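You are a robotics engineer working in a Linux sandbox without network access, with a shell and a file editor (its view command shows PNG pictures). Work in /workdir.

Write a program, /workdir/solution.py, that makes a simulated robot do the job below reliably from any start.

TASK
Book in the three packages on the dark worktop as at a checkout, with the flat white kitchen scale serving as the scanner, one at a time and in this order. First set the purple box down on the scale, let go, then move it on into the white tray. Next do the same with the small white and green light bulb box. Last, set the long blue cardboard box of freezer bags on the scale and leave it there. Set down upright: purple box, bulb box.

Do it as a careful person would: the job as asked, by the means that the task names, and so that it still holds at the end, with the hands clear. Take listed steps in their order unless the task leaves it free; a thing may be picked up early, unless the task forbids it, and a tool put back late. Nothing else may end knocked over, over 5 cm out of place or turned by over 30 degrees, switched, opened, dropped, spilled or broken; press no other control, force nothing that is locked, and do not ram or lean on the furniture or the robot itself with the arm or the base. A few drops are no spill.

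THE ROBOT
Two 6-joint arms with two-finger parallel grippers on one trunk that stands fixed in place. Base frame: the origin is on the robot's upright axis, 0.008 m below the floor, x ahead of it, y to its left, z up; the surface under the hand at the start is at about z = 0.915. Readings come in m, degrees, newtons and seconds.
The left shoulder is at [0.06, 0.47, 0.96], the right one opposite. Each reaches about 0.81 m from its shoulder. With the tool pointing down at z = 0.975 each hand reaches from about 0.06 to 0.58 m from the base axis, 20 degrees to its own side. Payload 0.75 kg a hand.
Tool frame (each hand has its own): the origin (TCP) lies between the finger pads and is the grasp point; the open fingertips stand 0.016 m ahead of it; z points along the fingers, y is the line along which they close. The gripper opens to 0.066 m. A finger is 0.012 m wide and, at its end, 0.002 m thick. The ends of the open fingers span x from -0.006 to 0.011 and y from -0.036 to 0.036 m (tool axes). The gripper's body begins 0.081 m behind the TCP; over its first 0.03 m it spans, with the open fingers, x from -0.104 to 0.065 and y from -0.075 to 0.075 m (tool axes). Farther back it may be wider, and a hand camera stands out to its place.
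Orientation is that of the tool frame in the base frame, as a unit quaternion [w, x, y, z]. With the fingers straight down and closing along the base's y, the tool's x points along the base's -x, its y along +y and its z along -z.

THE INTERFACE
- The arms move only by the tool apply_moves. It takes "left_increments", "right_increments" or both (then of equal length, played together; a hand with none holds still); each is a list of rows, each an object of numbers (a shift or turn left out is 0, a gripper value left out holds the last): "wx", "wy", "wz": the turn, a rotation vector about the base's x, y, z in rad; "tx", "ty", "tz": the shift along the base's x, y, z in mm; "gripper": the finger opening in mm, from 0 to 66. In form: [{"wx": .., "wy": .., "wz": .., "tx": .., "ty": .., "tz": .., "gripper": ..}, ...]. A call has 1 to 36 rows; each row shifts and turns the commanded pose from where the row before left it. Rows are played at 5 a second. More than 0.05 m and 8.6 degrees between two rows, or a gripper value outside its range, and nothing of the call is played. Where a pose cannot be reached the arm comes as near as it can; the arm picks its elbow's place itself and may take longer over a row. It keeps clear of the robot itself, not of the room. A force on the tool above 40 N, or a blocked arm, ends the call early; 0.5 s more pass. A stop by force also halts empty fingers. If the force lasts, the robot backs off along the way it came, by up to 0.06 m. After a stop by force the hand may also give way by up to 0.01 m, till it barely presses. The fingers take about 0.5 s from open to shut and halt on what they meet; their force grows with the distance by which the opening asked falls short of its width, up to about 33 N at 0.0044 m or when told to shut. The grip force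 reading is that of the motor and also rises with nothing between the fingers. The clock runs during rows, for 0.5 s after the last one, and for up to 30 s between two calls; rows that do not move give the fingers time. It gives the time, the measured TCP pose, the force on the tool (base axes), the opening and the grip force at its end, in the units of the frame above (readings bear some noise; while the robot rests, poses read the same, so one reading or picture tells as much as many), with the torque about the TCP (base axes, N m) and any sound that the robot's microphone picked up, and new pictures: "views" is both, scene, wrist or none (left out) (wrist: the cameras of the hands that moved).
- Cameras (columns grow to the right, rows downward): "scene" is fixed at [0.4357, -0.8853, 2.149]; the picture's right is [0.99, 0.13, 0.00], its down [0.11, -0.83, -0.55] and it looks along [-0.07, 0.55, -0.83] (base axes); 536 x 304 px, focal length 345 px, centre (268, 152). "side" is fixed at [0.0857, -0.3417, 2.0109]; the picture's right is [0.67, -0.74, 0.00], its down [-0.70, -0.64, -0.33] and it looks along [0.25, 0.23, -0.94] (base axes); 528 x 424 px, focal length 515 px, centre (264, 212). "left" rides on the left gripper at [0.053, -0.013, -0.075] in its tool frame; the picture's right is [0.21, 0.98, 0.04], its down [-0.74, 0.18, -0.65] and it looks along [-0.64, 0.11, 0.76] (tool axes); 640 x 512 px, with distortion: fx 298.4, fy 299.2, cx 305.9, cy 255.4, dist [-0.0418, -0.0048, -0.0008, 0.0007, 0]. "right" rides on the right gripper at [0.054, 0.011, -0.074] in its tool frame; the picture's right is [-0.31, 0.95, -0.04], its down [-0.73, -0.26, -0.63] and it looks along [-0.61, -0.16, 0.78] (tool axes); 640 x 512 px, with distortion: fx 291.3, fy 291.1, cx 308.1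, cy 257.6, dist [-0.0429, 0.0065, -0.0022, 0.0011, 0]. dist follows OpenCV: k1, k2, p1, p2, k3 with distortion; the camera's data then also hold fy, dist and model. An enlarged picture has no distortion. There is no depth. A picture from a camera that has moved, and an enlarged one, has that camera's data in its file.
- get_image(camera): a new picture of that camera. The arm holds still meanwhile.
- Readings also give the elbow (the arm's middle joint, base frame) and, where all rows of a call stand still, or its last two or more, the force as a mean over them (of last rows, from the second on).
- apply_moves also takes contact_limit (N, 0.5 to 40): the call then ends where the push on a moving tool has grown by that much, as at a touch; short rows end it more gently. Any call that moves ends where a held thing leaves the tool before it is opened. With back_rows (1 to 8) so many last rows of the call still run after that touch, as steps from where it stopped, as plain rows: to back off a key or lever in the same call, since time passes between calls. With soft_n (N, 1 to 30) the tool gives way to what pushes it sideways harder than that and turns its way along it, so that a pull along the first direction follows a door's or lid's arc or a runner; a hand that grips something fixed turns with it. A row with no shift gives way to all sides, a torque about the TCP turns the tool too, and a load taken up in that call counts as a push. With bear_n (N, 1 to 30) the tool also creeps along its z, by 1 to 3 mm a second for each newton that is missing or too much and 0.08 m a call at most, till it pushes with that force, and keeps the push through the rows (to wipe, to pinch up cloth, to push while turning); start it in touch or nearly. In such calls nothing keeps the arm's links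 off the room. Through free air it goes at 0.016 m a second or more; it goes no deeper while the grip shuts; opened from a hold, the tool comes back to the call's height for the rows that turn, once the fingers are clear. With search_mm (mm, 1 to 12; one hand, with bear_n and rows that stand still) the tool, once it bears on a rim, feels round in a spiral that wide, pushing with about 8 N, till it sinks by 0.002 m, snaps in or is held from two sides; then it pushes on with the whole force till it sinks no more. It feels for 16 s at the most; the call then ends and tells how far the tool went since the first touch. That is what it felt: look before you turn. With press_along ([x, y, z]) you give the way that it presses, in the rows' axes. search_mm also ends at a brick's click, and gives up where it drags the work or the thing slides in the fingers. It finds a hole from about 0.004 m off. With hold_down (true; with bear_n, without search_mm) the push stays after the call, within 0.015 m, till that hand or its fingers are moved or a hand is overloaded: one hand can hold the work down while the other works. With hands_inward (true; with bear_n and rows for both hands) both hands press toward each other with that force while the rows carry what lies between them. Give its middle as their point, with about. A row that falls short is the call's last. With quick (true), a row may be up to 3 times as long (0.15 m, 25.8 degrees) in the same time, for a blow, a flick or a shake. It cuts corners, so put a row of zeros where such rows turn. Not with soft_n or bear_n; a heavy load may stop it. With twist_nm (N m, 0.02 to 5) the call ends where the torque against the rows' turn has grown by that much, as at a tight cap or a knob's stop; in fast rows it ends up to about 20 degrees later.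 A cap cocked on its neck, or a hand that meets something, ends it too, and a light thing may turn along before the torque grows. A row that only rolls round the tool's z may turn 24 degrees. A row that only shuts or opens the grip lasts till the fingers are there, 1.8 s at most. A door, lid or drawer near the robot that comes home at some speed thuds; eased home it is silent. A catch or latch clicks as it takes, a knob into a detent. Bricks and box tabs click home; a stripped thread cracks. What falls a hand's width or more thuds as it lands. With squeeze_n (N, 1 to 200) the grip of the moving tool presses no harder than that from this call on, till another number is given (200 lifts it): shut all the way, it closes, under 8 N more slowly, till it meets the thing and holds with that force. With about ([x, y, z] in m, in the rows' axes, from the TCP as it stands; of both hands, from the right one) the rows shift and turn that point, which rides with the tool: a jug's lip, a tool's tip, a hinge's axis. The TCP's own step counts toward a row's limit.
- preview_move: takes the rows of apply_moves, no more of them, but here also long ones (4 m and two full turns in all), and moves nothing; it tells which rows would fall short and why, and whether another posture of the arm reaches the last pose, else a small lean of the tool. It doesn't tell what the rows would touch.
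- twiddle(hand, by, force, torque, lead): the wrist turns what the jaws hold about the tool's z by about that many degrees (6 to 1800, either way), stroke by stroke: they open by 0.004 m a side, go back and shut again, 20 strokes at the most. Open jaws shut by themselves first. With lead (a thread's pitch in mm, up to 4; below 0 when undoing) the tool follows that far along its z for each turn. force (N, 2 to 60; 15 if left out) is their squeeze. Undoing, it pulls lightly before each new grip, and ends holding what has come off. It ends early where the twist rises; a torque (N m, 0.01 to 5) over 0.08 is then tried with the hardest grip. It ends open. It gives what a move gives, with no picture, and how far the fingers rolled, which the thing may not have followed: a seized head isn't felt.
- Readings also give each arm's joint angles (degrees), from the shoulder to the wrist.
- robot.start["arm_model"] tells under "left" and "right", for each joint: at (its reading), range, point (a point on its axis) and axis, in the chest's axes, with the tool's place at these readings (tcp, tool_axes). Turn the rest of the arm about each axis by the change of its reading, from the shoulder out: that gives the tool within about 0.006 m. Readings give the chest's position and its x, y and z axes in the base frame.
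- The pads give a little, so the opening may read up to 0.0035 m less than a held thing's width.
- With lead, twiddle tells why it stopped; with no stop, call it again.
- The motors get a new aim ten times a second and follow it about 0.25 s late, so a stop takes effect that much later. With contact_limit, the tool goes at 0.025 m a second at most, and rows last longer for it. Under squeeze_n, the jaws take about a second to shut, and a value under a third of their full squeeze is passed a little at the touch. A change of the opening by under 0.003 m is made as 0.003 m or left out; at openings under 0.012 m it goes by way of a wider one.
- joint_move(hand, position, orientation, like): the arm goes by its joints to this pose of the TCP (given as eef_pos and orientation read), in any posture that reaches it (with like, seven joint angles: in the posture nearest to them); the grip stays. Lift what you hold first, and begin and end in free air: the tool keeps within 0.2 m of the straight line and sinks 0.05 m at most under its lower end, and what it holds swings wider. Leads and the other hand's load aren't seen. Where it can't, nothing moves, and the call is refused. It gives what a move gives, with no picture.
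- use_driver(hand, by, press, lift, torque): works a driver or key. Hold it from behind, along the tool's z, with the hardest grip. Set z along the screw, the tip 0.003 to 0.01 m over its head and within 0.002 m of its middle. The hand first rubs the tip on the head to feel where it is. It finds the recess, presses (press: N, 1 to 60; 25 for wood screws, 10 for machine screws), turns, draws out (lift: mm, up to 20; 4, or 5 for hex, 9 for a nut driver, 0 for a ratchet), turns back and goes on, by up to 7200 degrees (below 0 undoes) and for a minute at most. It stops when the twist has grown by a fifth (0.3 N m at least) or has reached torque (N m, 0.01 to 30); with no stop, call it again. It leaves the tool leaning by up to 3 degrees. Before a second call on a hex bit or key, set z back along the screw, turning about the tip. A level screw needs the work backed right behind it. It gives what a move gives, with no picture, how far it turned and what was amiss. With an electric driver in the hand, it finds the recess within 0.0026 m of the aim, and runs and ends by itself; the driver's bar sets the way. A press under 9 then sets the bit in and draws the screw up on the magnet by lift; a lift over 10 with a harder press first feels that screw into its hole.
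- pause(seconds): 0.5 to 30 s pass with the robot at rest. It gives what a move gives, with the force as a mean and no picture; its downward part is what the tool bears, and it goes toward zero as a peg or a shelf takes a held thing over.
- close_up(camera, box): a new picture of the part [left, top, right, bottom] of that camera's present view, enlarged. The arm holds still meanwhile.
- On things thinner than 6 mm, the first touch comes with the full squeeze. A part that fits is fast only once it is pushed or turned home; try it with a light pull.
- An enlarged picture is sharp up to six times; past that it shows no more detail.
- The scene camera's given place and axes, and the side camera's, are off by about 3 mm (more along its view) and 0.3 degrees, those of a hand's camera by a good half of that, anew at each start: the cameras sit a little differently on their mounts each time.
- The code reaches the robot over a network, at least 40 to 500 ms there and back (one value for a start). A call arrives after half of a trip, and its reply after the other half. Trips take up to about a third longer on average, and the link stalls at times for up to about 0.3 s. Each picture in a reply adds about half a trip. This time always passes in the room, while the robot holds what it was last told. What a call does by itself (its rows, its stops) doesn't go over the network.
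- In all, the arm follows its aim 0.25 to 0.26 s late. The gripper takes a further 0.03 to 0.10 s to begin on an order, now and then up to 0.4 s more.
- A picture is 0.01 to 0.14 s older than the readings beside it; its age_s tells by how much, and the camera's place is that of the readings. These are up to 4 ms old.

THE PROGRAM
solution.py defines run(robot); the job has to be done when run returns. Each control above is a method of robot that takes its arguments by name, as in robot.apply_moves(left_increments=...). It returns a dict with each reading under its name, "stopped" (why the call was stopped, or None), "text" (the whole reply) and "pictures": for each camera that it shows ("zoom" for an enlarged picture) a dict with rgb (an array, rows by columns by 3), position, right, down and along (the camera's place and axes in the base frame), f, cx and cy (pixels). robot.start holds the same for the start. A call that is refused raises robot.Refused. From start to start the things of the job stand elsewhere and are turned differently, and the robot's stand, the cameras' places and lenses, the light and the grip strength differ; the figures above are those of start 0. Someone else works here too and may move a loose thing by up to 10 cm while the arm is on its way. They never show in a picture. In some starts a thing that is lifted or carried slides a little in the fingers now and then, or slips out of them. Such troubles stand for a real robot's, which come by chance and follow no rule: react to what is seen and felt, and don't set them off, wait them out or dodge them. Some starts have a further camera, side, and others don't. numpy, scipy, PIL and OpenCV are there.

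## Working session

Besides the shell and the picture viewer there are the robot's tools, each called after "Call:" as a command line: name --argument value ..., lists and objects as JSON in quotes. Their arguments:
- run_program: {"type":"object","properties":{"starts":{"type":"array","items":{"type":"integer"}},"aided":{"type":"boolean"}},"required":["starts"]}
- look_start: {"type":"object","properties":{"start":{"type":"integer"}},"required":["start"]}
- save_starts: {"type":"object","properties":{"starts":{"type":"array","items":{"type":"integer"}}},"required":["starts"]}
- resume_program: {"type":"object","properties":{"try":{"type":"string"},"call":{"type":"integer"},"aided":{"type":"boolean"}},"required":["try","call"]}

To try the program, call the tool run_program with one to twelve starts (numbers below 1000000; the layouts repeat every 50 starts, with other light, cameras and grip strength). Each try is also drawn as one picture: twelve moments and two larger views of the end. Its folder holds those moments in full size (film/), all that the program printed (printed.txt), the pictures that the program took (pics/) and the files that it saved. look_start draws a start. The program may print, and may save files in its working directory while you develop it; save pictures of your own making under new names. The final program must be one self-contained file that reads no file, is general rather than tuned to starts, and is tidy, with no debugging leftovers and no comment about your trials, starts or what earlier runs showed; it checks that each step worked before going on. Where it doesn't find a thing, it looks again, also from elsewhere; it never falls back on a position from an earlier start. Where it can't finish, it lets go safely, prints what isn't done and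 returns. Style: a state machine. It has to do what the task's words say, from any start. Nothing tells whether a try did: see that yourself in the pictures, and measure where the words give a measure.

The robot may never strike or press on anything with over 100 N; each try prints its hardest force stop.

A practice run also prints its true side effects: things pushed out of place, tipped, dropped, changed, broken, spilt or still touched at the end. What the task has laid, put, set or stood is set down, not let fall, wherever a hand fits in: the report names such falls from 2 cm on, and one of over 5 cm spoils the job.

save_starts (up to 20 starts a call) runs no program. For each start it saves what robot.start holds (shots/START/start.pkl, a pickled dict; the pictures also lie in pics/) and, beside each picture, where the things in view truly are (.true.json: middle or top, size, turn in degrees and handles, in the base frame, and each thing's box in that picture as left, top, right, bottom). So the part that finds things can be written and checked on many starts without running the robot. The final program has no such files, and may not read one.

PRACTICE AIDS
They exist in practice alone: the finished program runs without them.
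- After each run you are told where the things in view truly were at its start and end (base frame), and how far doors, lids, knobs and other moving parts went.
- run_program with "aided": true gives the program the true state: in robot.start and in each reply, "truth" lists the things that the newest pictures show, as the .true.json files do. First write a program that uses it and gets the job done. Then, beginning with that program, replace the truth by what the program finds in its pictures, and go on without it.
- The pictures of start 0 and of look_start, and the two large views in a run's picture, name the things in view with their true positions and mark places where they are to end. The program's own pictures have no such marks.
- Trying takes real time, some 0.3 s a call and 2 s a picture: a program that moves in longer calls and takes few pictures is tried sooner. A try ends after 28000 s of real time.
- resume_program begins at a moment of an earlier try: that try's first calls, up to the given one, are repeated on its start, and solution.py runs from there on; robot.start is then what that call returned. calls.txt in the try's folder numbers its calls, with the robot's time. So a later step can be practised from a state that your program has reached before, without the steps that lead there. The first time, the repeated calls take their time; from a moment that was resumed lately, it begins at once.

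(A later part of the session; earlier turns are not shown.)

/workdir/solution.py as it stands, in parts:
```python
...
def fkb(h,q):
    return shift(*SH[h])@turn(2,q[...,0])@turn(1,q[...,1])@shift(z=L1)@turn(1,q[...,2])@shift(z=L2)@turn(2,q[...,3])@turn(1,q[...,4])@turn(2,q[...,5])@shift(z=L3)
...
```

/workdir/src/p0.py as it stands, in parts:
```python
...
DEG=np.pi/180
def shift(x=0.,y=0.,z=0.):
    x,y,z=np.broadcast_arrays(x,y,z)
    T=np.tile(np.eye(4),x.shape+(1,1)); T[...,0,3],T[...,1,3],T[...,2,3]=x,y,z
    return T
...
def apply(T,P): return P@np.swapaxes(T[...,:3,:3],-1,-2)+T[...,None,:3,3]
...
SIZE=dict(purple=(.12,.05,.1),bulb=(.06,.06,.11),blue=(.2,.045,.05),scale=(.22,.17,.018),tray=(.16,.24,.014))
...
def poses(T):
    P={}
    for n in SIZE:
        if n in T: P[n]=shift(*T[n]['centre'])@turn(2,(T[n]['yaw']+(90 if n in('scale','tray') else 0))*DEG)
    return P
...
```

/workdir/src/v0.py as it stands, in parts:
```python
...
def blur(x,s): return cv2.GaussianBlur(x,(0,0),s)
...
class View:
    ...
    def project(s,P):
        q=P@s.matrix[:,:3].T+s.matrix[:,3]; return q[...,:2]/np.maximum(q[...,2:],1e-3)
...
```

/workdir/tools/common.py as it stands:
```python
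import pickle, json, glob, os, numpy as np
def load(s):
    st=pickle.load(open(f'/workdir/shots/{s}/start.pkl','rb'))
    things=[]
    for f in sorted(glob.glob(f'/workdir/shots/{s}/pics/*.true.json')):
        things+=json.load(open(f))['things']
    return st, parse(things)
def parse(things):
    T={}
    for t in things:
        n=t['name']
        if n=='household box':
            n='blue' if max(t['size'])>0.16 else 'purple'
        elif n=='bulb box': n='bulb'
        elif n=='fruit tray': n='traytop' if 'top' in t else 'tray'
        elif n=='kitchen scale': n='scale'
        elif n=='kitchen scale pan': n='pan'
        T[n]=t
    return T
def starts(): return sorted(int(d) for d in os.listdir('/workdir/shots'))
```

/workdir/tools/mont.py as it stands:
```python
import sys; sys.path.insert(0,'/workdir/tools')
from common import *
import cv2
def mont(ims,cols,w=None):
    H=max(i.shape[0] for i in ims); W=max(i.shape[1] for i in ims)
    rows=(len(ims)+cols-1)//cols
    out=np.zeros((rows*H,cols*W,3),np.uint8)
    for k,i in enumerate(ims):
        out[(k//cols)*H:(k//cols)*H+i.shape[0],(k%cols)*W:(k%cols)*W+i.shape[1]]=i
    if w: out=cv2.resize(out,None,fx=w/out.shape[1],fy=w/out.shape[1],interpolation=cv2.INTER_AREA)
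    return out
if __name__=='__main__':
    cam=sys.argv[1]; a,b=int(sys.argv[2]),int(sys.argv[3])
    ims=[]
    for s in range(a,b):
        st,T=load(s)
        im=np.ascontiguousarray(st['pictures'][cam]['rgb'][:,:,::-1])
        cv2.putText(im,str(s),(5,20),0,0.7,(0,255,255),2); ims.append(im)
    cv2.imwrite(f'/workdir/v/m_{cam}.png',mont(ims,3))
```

```bash
cd /workdir && cat > /tmp/a.py <<'E'
import pickle,numpy as np,sys; sys.path+=['.']
from solution import *
np.set_printoptions(precision=2,suppress=True,linewidth=190,floatmode='fixed',sign=' ')
L=pickle.load(open(f'runs/007_start10/log.pkl','rb')); h='right'
J=np.array([e['r'][h+'_joint angles'] for e in L])[:,[0,1,3,4,5,6]]+[0,11.22,-11.22,0,0,0]
for i in list(range(0,4))+list(range(36,54))+list(range(62,72)):
    e=L[i]; A=fkb(h,e['cmd'][h]); B=fkb(h,e['q'][h])
    print(e['tag'].ljust(6),((A-B)[:3,3]*1000).round(1),Rotation.from_matrix(A[:3,:3]@B[:3,:3].T).as_rotvec(degrees=True),np.degrees(e['cmd'][h])-J[i],np.degrees(e['q'][h])-J[i])
E
python /tmp/a.py
```

```text
far    [-1.10 -1.10 -3.10] [ 0.18 -0.91  0.28] [ 0.95 -0.70  1.17 -0.90 -0.90  0.46] [ 0.03  0.10 -0.05 -0.04  0.04  0.08]
rest   [-0.80 -0.90 -2.90] [ 0.18 -0.90  0.22] [ 0.85 -0.70  1.07 -0.90 -0.90  0.46] [-0.02  0.02 -0.06 -0.04  0.02  0.08]
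swing  [ 2.20  3.00 -8.20] [-0.94 -0.37 -0.15] [ 0.45  0.70  1.07 -0.70 -1.10  0.36] [-0.09  0.00  0.02  0.14 -0.03 -0.10]
rest   [ 1.50  3.10 -7.80] [-0.94 -0.37 -0.15] [ 0.65  0.70  0.97 -0.80 -1.00  0.56] [-0.09  0.02 -0.02  0.07 -0.01 -0.09]
far    [ 1.20  3.50 -0.20] [-0.26 -1.36  0.08] [ 0.80  0.14 -0.05 -1.21 -0.93  0.29] [ 0.00 -0.03  0.06  0.10 -0.10 -0.06]
rest   [ 1.10  3.30 -0.10] [-0.26 -1.36  0.08] [ 0.80  0.04 -0.05 -1.21 -0.93  0.29] [ 0.01 -0.09  0.02  0.09 -0.11 -0.05]
swing  [-3.10 -1.80  7.80] [ 0.70 -2.08 -0.27] [ 0.70 -1.86  1.15 -1.31 -1.43  0.69] [-0.07 -0.10  0.05  0.04 -0.17 -0.02]
rest   [-3.00 -1.70  7.70] [ 0.70 -2.08 -0.27] [ 0.70 -1.76  1.15 -1.21 -1.43  0.69] [-0.07 -0.03  0.06  0.14 -0.16 -0.02]
swing  [ 1.60  1.00 -0.90] [-0.24 -0.66 -0.18] [ 0.30  0.14  0.05 -0.71 -0.53  0.19] [ 0.03  0.02  0.03  0.01 -0.07 -0.04]
rest   [ 1.40  0.90 -0.90] [-0.19 -0.76 -0.19] [ 0.30  0.04  0.15 -0.71 -0.63  0.19] [ 0.01  0.06 -0.07  0.05  0.01 -0.05]
swing  [-1.50 -3.20 13.10] [ 0.98 -2.33 -0.73] [ 0.40 -1.76  0.25 -1.31 -1.03  0.79] [-0.03 -0.09  0.13 -0.03 -0.22  0.00]
swing  [-2.00  0.80 -5.40] [-0.83 -0.33  0.04] [ 0.60 -0.06  1.15 -0.81 -0.73  0.39] [-0.08 -0.02  0.13  0.07 -0.11 -0.03]
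swing  [ 0.00  2.90  0.70] [ 0.18 -1.17 -0.34] [ 0.60 -0.16  0.25 -0.91 -1.03  0.69] [-0.09  0.03 -0.01  0.11  0.02 -0.01]
swing  [-2.30 -4.10  8.20] [ 0.23 -1.87 -0.16] [ 0.40 -1.66  0.65 -1.21 -0.63  0.29] [-0.01  0.00 -0.12  0.04 -0.03  0.03]
creep  [-1.70  0.40  7.80] [ 0.84 -1.81 -0.07] [ 0.59 -1.27  0.25 -0.82 -1.02  0.49] [ 0.02 -0.05 -0.06 -0.01 -0.04  0.05]
creep  [-0.50  1.40  6.70] [ 0.79 -1.71 -0.19] [ 0.49 -0.87  0.06 -0.82 -0.92  0.58] [-0.07 -0.00 -0.01 -0.01  0.06  0.06]
creep  [ 0.60  2.10  1.00] [ 0.41 -1.24 -0.35] [ 0.59 -0.48  0.56 -0.82 -1.31  0.68] [ 0.08 -0.05  0.03 -0.04 -0.02  0.06]
creep  [ 0.60  2.80 -1.30] [ 0.28 -1.05 -0.20] [ 0.48 -0.18  0.66 -0.73 -1.41  0.57] [-0.05  0.08 -0.07 -0.01  0.02  0.08]
creep  [ 1.50  2.70 -1.50] [ 0.08 -1.14 -0.25] [ 0.48 -0.08  0.47 -0.83 -1.21  0.47] [-0.06  0.01 -0.05  0.11  0.09 -0.02]
creep  [ 1.20  3.10 -0.90] [ 0.28 -1.27 -0.12] [ 0.57 -0.19  0.47 -0.94 -1.40  0.47] [ 0.02  0.02 -0.13 -0.05  0.09  0.09]
creep  [ 1.80  2.50 -0.30] [ 0.26 -0.97 -0.12] [ 0.27 -0.09  0.28 -0.54 -1.20  0.26] [-0.06 -0.08  0.09  0.10 -0.16  0.04]
creep  [ 1.20  2.70 -1.00] [ 0.19 -0.83 -0.13] [ 0.37 -0.10  0.48 -0.64 -1.19  0.36] [-0.03 -0.10  0.20 -0.04 -0.18  0.05]
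swing  [ 3.30  0.80  0.50] [ 0.04 -0.74 -0.83] [ 0.13  0.40 -0.46 -0.82 -0.49  0.89] [ 0.00  0.09 -0.06 -0.04 -0.04  0.08]
swing  [-3.50 -2.40 13.60] [ 0.74 -2.00 -0.32] [ 0.53 -1.90  0.84 -1.12 -0.89  0.69] [ 0.02 -0.09  0.13  0.05 -0.12  0.03]
creep  [-1.40 -3.30 11.40] [ 0.87 -1.39 -0.87] [ 0.14 -1.51  0.54 -0.73 -0.70  0.99] [ 0.00 -0.13  0.20  0.03 -0.24  0.05]
creep  [-1.10 -2.10  8.90] [ 0.71 -1.12 -0.81] [ 0.14 -1.11  0.35 -0.73 -0.50  0.98] [-0.02 -0.08  0.14 -0.07 -0.12  0.07]
creep  [-0.40 -1.30  5.70] [ 0.34 -1.05 -0.66] [ 0.24 -0.72  0.35 -0.94 -0.61  0.78] [ 0.01  0.02  0.04 -0.11 -0.11 -0.00]
creep  [ 0.30 -0.70  4.20] [ 0.01 -0.80 -0.88] [ 0.25 -0.32 -0.05 -0.94 -0.21  0.97] [-0.04 -0.10  0.25  0.05 -0.22 -0.01]
creep  [ 1.60  0.30  0.40] [-0.00 -0.64 -0.76] [ 0.25  0.08  0.06 -0.84 -0.51  0.87] [ 0.05  0.07 -0.02 -0.04 -0.04  0.03]
creep  [ 1.70 -0.10 -0.40] [-0.05 -0.33 -0.65] [ 0.16  0.17 -0.04 -0.65 -0.32  0.77] [ 0.09  0.04  0.01 -0.11 -0.07  0.13]
creep  [ 1.70  0.00 -0.40] [-0.16 -0.19 -0.55] [ 0.06  0.37 -0.43 -0.55  0.08  0.66] [ 0.00  0.06 -0.07 -0.07  0.02  0.15]
creep  [ 1.40  0.40 -0.20] [-0.13 -0.34 -0.82] [ 0.16  0.26 -0.33 -0.66 -0.03  0.86] [-0.04  0.04 -0.09  0.05  0.06 -0.04]
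```

```bash
cd /workdir && cat > /tmp/a.py <<'E'
import sys,time; sys.path+=['tools','src']
from mont import *; from v0 import *; from p0 import poses
ims=[]
def rect(v,P0,n,tag):
    size=SIZE[n]
    C=apply(P0,np.array([[x,y,z] for x in(-.5,.5) for y in(-.5,.5) for z in (-.5,.5)])*size); uv=v.project(C); H,W=v.rgb.shape[:2]
    if uv.min()<0 or uv[:,0].max()>W or uv[:,1].max()>H: return
    if np.ptp(uv,axis=0).max()<100: return
    P,sc=fit(MODEL[n],[v],P0,[.006]*3+[1*DEG]*3,slacks=(.008,.004,.002,.001,.0005))
    Y,X=np.meshgrid(np.arange(.13,-.13,-.0005),np.arange(.12,-.12,-.0005))
    q=v.project(apply(P,np.c_[X.ravel(),Y.ravel(),np.full(X.size,size[2]/2)])).reshape(X.shape+(2,)).astype('f4')
    im=cv2.remap(v.rgb,q[...,0],q[...,1],cv2.INTER_CUBIC)[:,:,::-1].copy()
    for a in MODEL[n].a: cv2.circle(im,(round((.13-a[1])*2000),round((.12-a[0])*2000)),1,(0,0,255),-1)
    cv2.putText(im,f"{tag} {sc:.2f}",(20,14),0,.5,(0,255,255),1); ims.append((n,sc*np.ptp(uv,axis=0).max(),im))
for run in ('runs/005_start7','runs/005_start20','runs/005_start8'):
  for e in pickle.load(open(run+'/log.pkl','rb')):
    if 'pic' in e:
        for n in('scale','tray'): rect(View(e['pic']),poses(e['truth'])[n],n,e['cam'])
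for s in range(16):
    st,T=load(s)
    for c in('left','right'):
        for n in('scale','tray'): rect(View(st['pictures'][c]),poses(T)[n],n,c)
ims.sort(key=lambda t:-t[1])
cv2.imwrite('v/a.png',mont([i[2] for i in ims if i[0]=='scale'][:3]+[i[2] for i in ims if i[0]=='tray'][:3],3))
E
python /tmp/a.py
```

```text
(no output)
```

View /workdir/v/a.png

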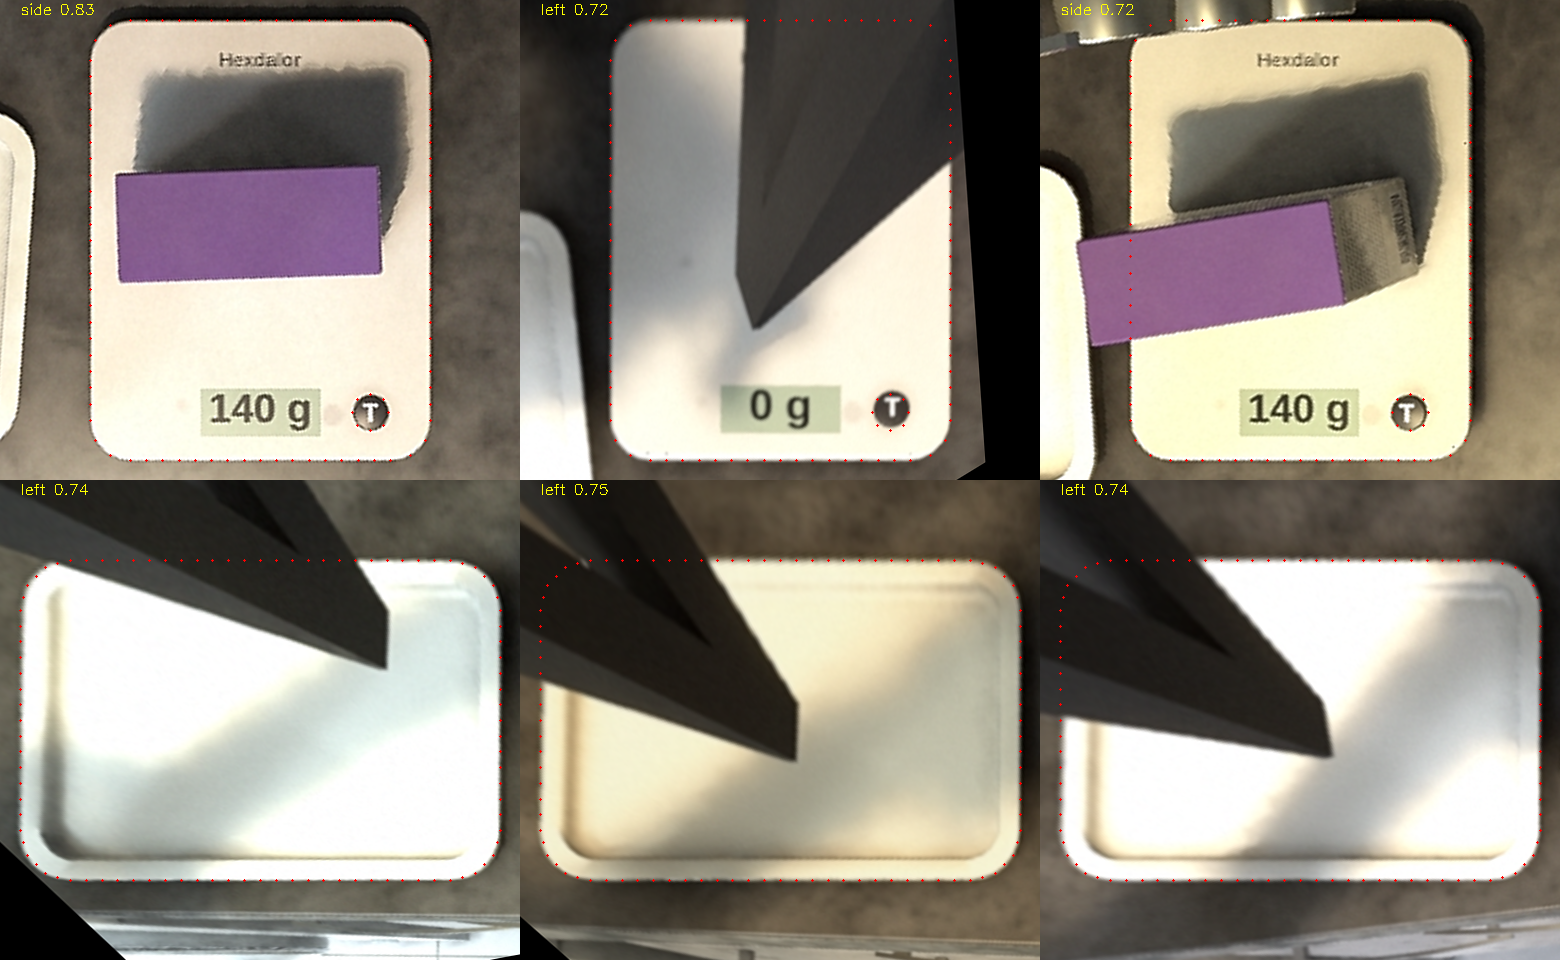

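```bash
cd /workdir && cat > tools/fing.py <<'E'
import sys,time; sys.path+=['tools','src']
from mont import *; from v0 import *
from scipy.optimize import least_squares
np.set_printoptions(precision=2,suppress=True,linewidth=170,floatmode='fixed',sign=' ')
V=[]
for s in starts():
    st,_=load(s)
    for h in('left','right'):
        T=shift(*st[h+'_eef_pos']); T[:3,:3]=Rotation.from_quat(st[h+'_orientation'],scalar_first=True).as_matrix()
        v=View(st['pictures'][h]); v.g=v.log.mean(2); v.lines=v.log=None; v.T=T; v.gap=st[h+'_finger_gap']; V.append(v)
print(set(v.gap for v in V))
def poly(p,side):
    xa,xb,t,xc,yc,xd,yd=p
    P=np.array([(xd,33+yd,-6),(xa,33+t,16),(xa,33,16),(xb,33,16),(xc,33+yc,-6)])*[1,side,1]/1000
    return P
def segs(v,p,d):
    A=[];B=[];N=[]
    for side in(-1,1):
        q=v.project(apply(v.T,poly(p,side)+d/1000))
        for i in(0,2,3):
            t=q[i+1]-q[i]; t/=np.linalg.norm(t); A.append(q[i]);B.append(q[i+1]);N.append(np.array([t[1],-t[0]])*-side)
    return map(np.array,(A,B,N))
p=np.array([8,-3,.5,-11,1,16,12.]); D=np.zeros((len(V),3)); ts=np.linspace(.15,.85,8)
for it,rad in enumerate((12,8,5,3,3)):
    obs=[]
    for v,d in zip(V,D):
        A,B,N=segs(v,p,d); Q=A[:,None]+(B-A)[:,None]*ts[:,None]; o=np.arange(-rad,rad+.01,.25)
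        X=(Q[:,:,None]+N[:,None,None]*o[:,None]).astype('f4').reshape(-1,len(o),2)
        g=np.gradient(cv2.remap(v.g,X[...,0],X[...,1],cv2.INTER_CUBIC),axis=1)*4
        k=g.argmax(1); obs.append((X[np.arange(len(k)),k].reshape(6,-1,2),np.clip(g.max(1)/.1,0,1).reshape(6,-1)**2))
    def r1(i,p,d):
        A,B,N=segs(V[i],p,d); return (((obs[i][0]-A[:,None])*N[:,None]).sum(2)*obs[i][1]).ravel()
    for _ in range(4):
        p=least_squares(lambda p:np.r_[np.concatenate([r1(i,p,D[i]) for i in range(len(V))]),(p[4]-1)],p,loss='soft_l1',f_scale=.5).x
        for i in range(len(V)): D[i]=least_squares(lambda d:np.r_[r1(i,p,d),d/2],D[i],loss='soft_l1',f_scale=.5).x
    R=np.array([r1(i,p,D[i]) for i in range(len(V))]).reshape(len(V),6,-1)
    print(p,'mean',D[0::2].mean(0),D[1::2].mean(0),'sd',D.std(0),'res',np.median(np.abs(R),axis=(0,2)),np.median(R,axis=(0,2)))
ims=[]
for v,d in list(zip(V,D))[:8]:
    c=v.project(apply(v.T,np.array([[0,0,.008]])))[0].astype(int); o=np.array([max(0,c[0]-180),max(0,c[1]-80)])
    im=cv2.resize((255*(v.rgb[o[1]:o[1]+160,o[0]:o[0]+360,::-1]/255)**.6).astype('u1'),None,fx=2.7,fy=2.7)
    for side in(-1,1):
        for q in v.project(apply(v.T,poly(p,side)+d/1000)): cv2.circle(im,tuple(((q-o+.5)*2.7).astype(int)),2,(0,255,0),-1)
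    ims.append(im)
cv2.imwrite('v/a.png',mont(ims[:6],2,1600))
E
python tools/fing.py
```

```text
{0.066, 0.0659, 0.0661}
[  7.20  -1.83   3.43 -10.41   2.48  12.75  10.80] mean [ 0.10 -0.88 -0.89] [-0.60 -0.21  2.01] sd [ 1.89  1.10  3.50] res [ 0.58  0.28  0.29  0.46  0.33  0.35] [ 0.28 -0.04  0.10 -0.17  0.04 -0.12]
[ 7.40 -1.80  3.03 -9.75  2.19 12.21 11.60] mean [-0.01 -0.95 -0.64] [-0.72 -0.15  2.30] sd [ 1.98  1.11  3.98] res [ 0.29  0.23  0.25  0.34  0.29  0.36] [ 0.09  0.02  0.00 -0.09 -0.01 -0.05]
[ 7.27 -1.85  3.45 -9.60  2.14 12.19 11.58] mean [-0.02 -0.96 -0.68] [-0.68 -0.17  2.11] sd [ 1.98  1.12  3.96] res [ 0.24  0.18  0.21  0.30  0.30  0.31] [ 0.06  0.01  0.02 -0.07 -0.01 -0.04]
[ 7.31 -1.86  3.31 -9.53  2.12 12.17 11.63] mean [-0.04 -0.96 -0.69] [-0.63 -0.18  1.96] sd [ 1.99  1.12  3.92] res [ 0.20  0.17  0.21  0.27  0.26  0.29] [ 0.01 -0.00  0.00 -0.02 -0.00 -0.02]
[ 7.38 -1.85  3.08 -9.56  2.13 12.10 11.82] mean [-0.05 -0.96 -0.73] [-0.60 -0.19  1.89] sd [ 1.99  1.12  3.91] res [ 0.22  0.17  0.21  0.26  0.27  0.27] [ 0.01  0.00  0.00 -0.03  0.01 -0.03]
```

View /workdir/v/a.png

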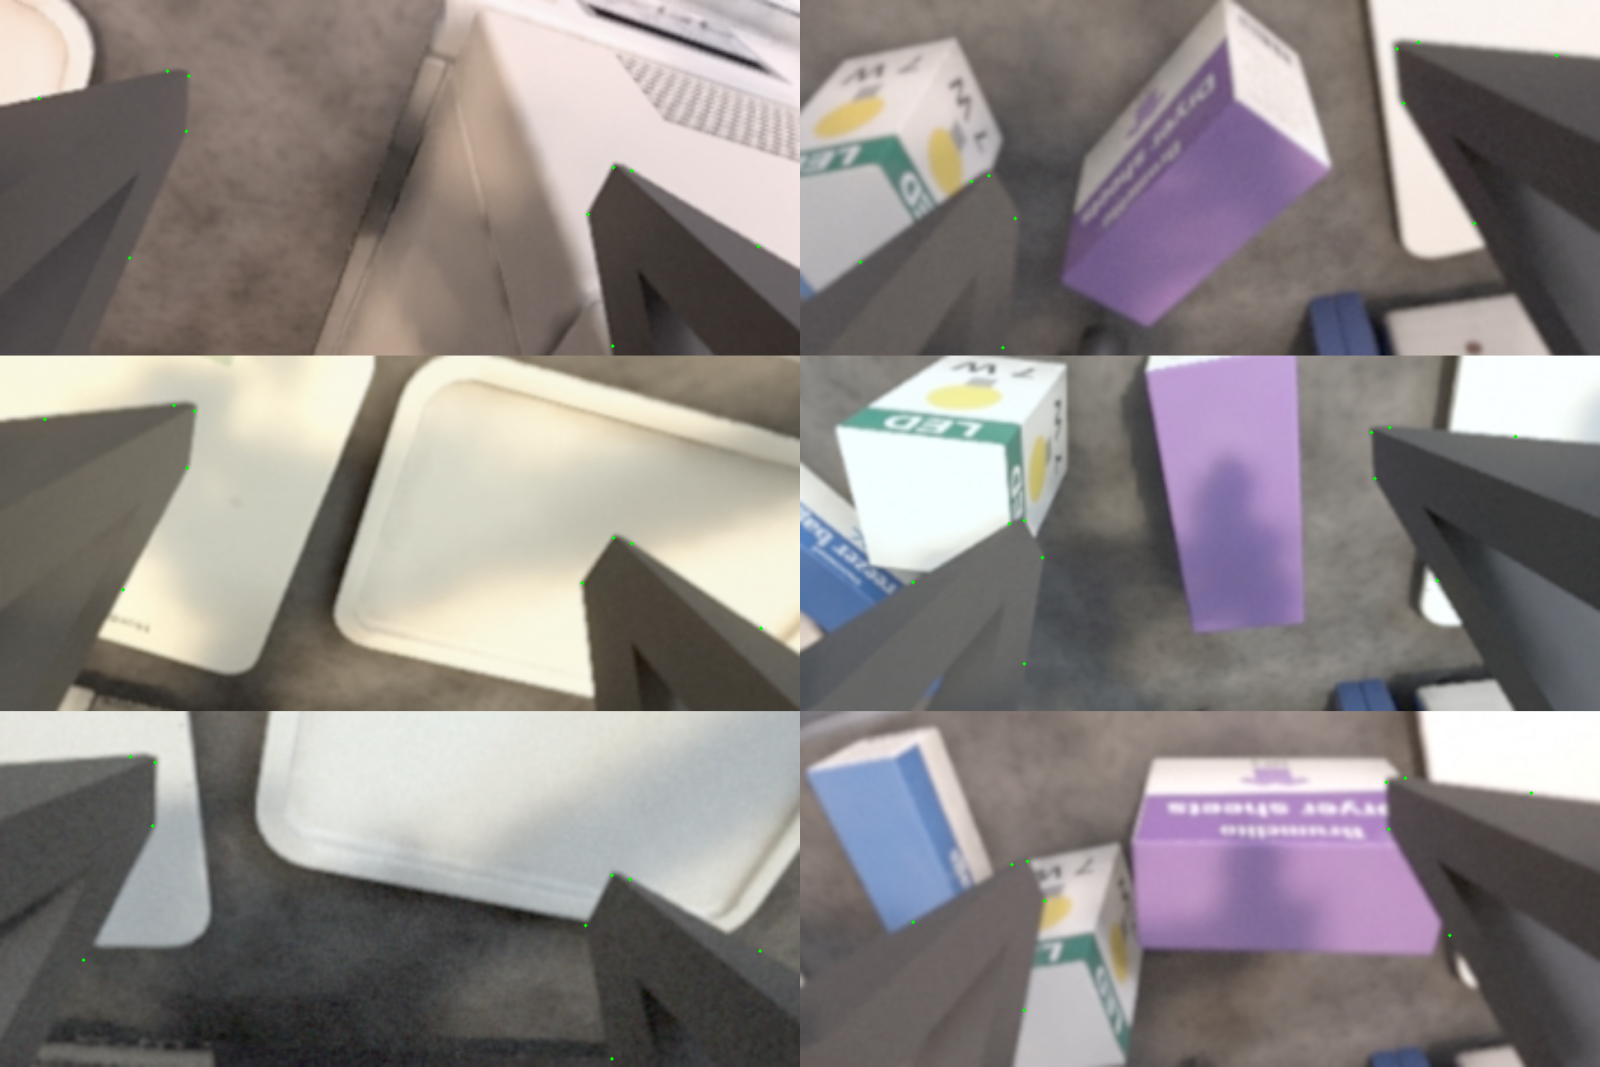

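```bash
cd /workdir && python - <<'E'
s=open('tools/fing.py').read()
s=s.replace("""    xa,xb,t,xc,yc,xd,yd=p
    P=np.array([(xd,33+yd,-6),(xa,33+t,16),(xa,33,16),(xb,33,16),(xc,33+yc,-6)])""","""    xa,xb,t,xc,yc,xd,yd,g=p[:8] if side<0 else p[8:]
    P=np.array([(xd,33+yd,0),(xa,33+t,16),(xa,33+g,16),(xb,33+g,16),(xc,33+yc,0)])""")
s=s.replace("p=np.array([8,-3,.5,-11,1,16,12.])","p=np.tile([7.5,-2,2,-7.5,1.5,11,9.,0],2); p0=p.copy()")
s=s.replace("np.clip(g.max(1)/.1,0,1).reshape(6,-1)**2","np.repeat(np.clip(np.percentile(g.max(1).reshape(6,-1),20,axis=1)/.06-1,0,1)[:,None],8,1)")
s=s.replace(",(p[4]-1)]",",(p-p0)*np.tile([.1,.1,10,.1,.1,.1,.1,.1],2)]")
s=s.replace("d/2]","prior(i,d)]").replace("for it,rad in enumerate((12,8,5,3,3))","""def prior(i,d):
    a=V[i].T[:3,:3].T@V[i].matrix[2,:3]; return .7*(d-.6*a*(a@d))
for it,rad in enumerate((12,8,5,3,3,3,3))""")
s=s.replace("    R=np.array([r1","    good=np.array([o[1].mean()>.6 for o in obs]); print(good[0::2].sum(),good[1::2].sum(),D[good].mean(0),D[good].std(0)); m=D.mean(0); D-=m*(it<6)\n    R=np.array([r1").replace("np.median(np.abs(R),axis=(0,2)),np.median(R,axis=(0,2))","np.abs(R).sum((0,2))/(R!=0).sum((0,2))")
s=s.replace("v.g=v.log.mean(2)","v.g=blur(v.rgb.astype('f4').mean(2),.8)/130").replace("list(zip(V,D))[:8]","[x for x,g in zip(zip(V,D),good) if g]")
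open('tools/fing.py','w').write(s)
E
python tools/fing.py
```

```text
{0.066, 0.0659, 0.0661}
33 23 [ 0.07  0.03  0.14] [ 1.71  1.07  2.15]
[ 7.72 -2.38  2.01 -8.08  2.31 11.02  9.10  0.72  7.27 -2.31  2.02 -8.75  1.40  9.76 11.47 -0.55] mean [ 0.21 -0.24 -0.75] [-0.21  0.24  0.75] sd [ 1.86  1.06  2.98] res [ 1.14  1.12  0.70  0.70  0.98  0.52]
35 19 [ 0.01 -0.00 -0.18] [ 1.80  1.12  2.51]
[ 7.94 -2.19  2.01 -7.50  2.06 11.22  8.77  0.59  7.36 -2.08  2.02 -8.18  0.96 10.41  9.65 -0.85] mean [ 0.20 -0.34 -0.79] [-0.20  0.34  0.79] sd [ 1.81  1.10  2.90] res [ 0.75  0.48  0.56  0.52  0.35  0.38]
34 19 [ 0.01  0.02 -0.40] [ 1.83  1.13  2.11]
[ 7.95 -2.09  2.02 -7.64  2.07 11.10  9.09  0.54  7.37 -2.04  2.01 -8.04  0.89 10.57  9.26 -0.88] mean [ 0.16 -0.35 -0.82] [-0.16  0.35  0.82] sd [ 1.80  1.10  2.73] res [ 0.56  0.43  0.45  0.43  0.31  0.33]
32 18 [ 0.05  0.07 -0.50] [ 1.83  1.07  2.09]
[ 8.00 -2.00  2.01 -7.61  2.05 11.17  8.93  0.56  7.39 -2.04  2.00 -7.86  0.77 10.79  8.66 -0.88] mean [ 0.10 -0.32 -0.72] [-0.10  0.32  0.72] sd [ 1.80  1.09  2.62] res [ 0.39  0.37  0.35  0.35  0.26  0.32]
32 19 [-0.01  0.07 -0.45] [ 1.81  1.06  2.06]
[ 8.02 -2.04  2.01 -7.42  2.04 11.01  9.50  0.61  7.43 -1.98  2.00 -7.81  0.74 10.90  8.35 -0.88] mean [ 0.10 -0.32 -0.71] [-0.10  0.32  0.71] sd [ 1.82  1.12  2.60] res [ 0.41  0.35  0.38  0.37  0.25  0.29]
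32 17 [-0.06  0.10 -0.34] [ 1.84  1.07  2.15]
[ 8.06 -2.00  2.01 -7.51  2.12 11.11  9.30  0.67  7.43 -1.99  2.00 -7.76  0.70 10.87  8.49 -0.87] mean [ 0.10 -0.30 -0.71] [-0.10  0.30  0.71] sd [ 1.84  1.12  2.66] res [ 0.37  0.32  0.36  0.34  0.24  0.27]
32 17 [-0.08  0.11 -0.32] [ 1.83  1.06  2.10]
[ 8.06 -1.99  2.02 -7.57  2.16 11.18  9.15  0.68  7.44 -1.98  2.00 -7.83  0.76 10.90  8.42 -0.87] mean [ 0.10 -0.31 -0.70] [-0.08  0.29  0.66] sd [ 1.86  1.13  2.67] res [ 0.39  0.31  0.36  0.34  0.25  0.27]
```

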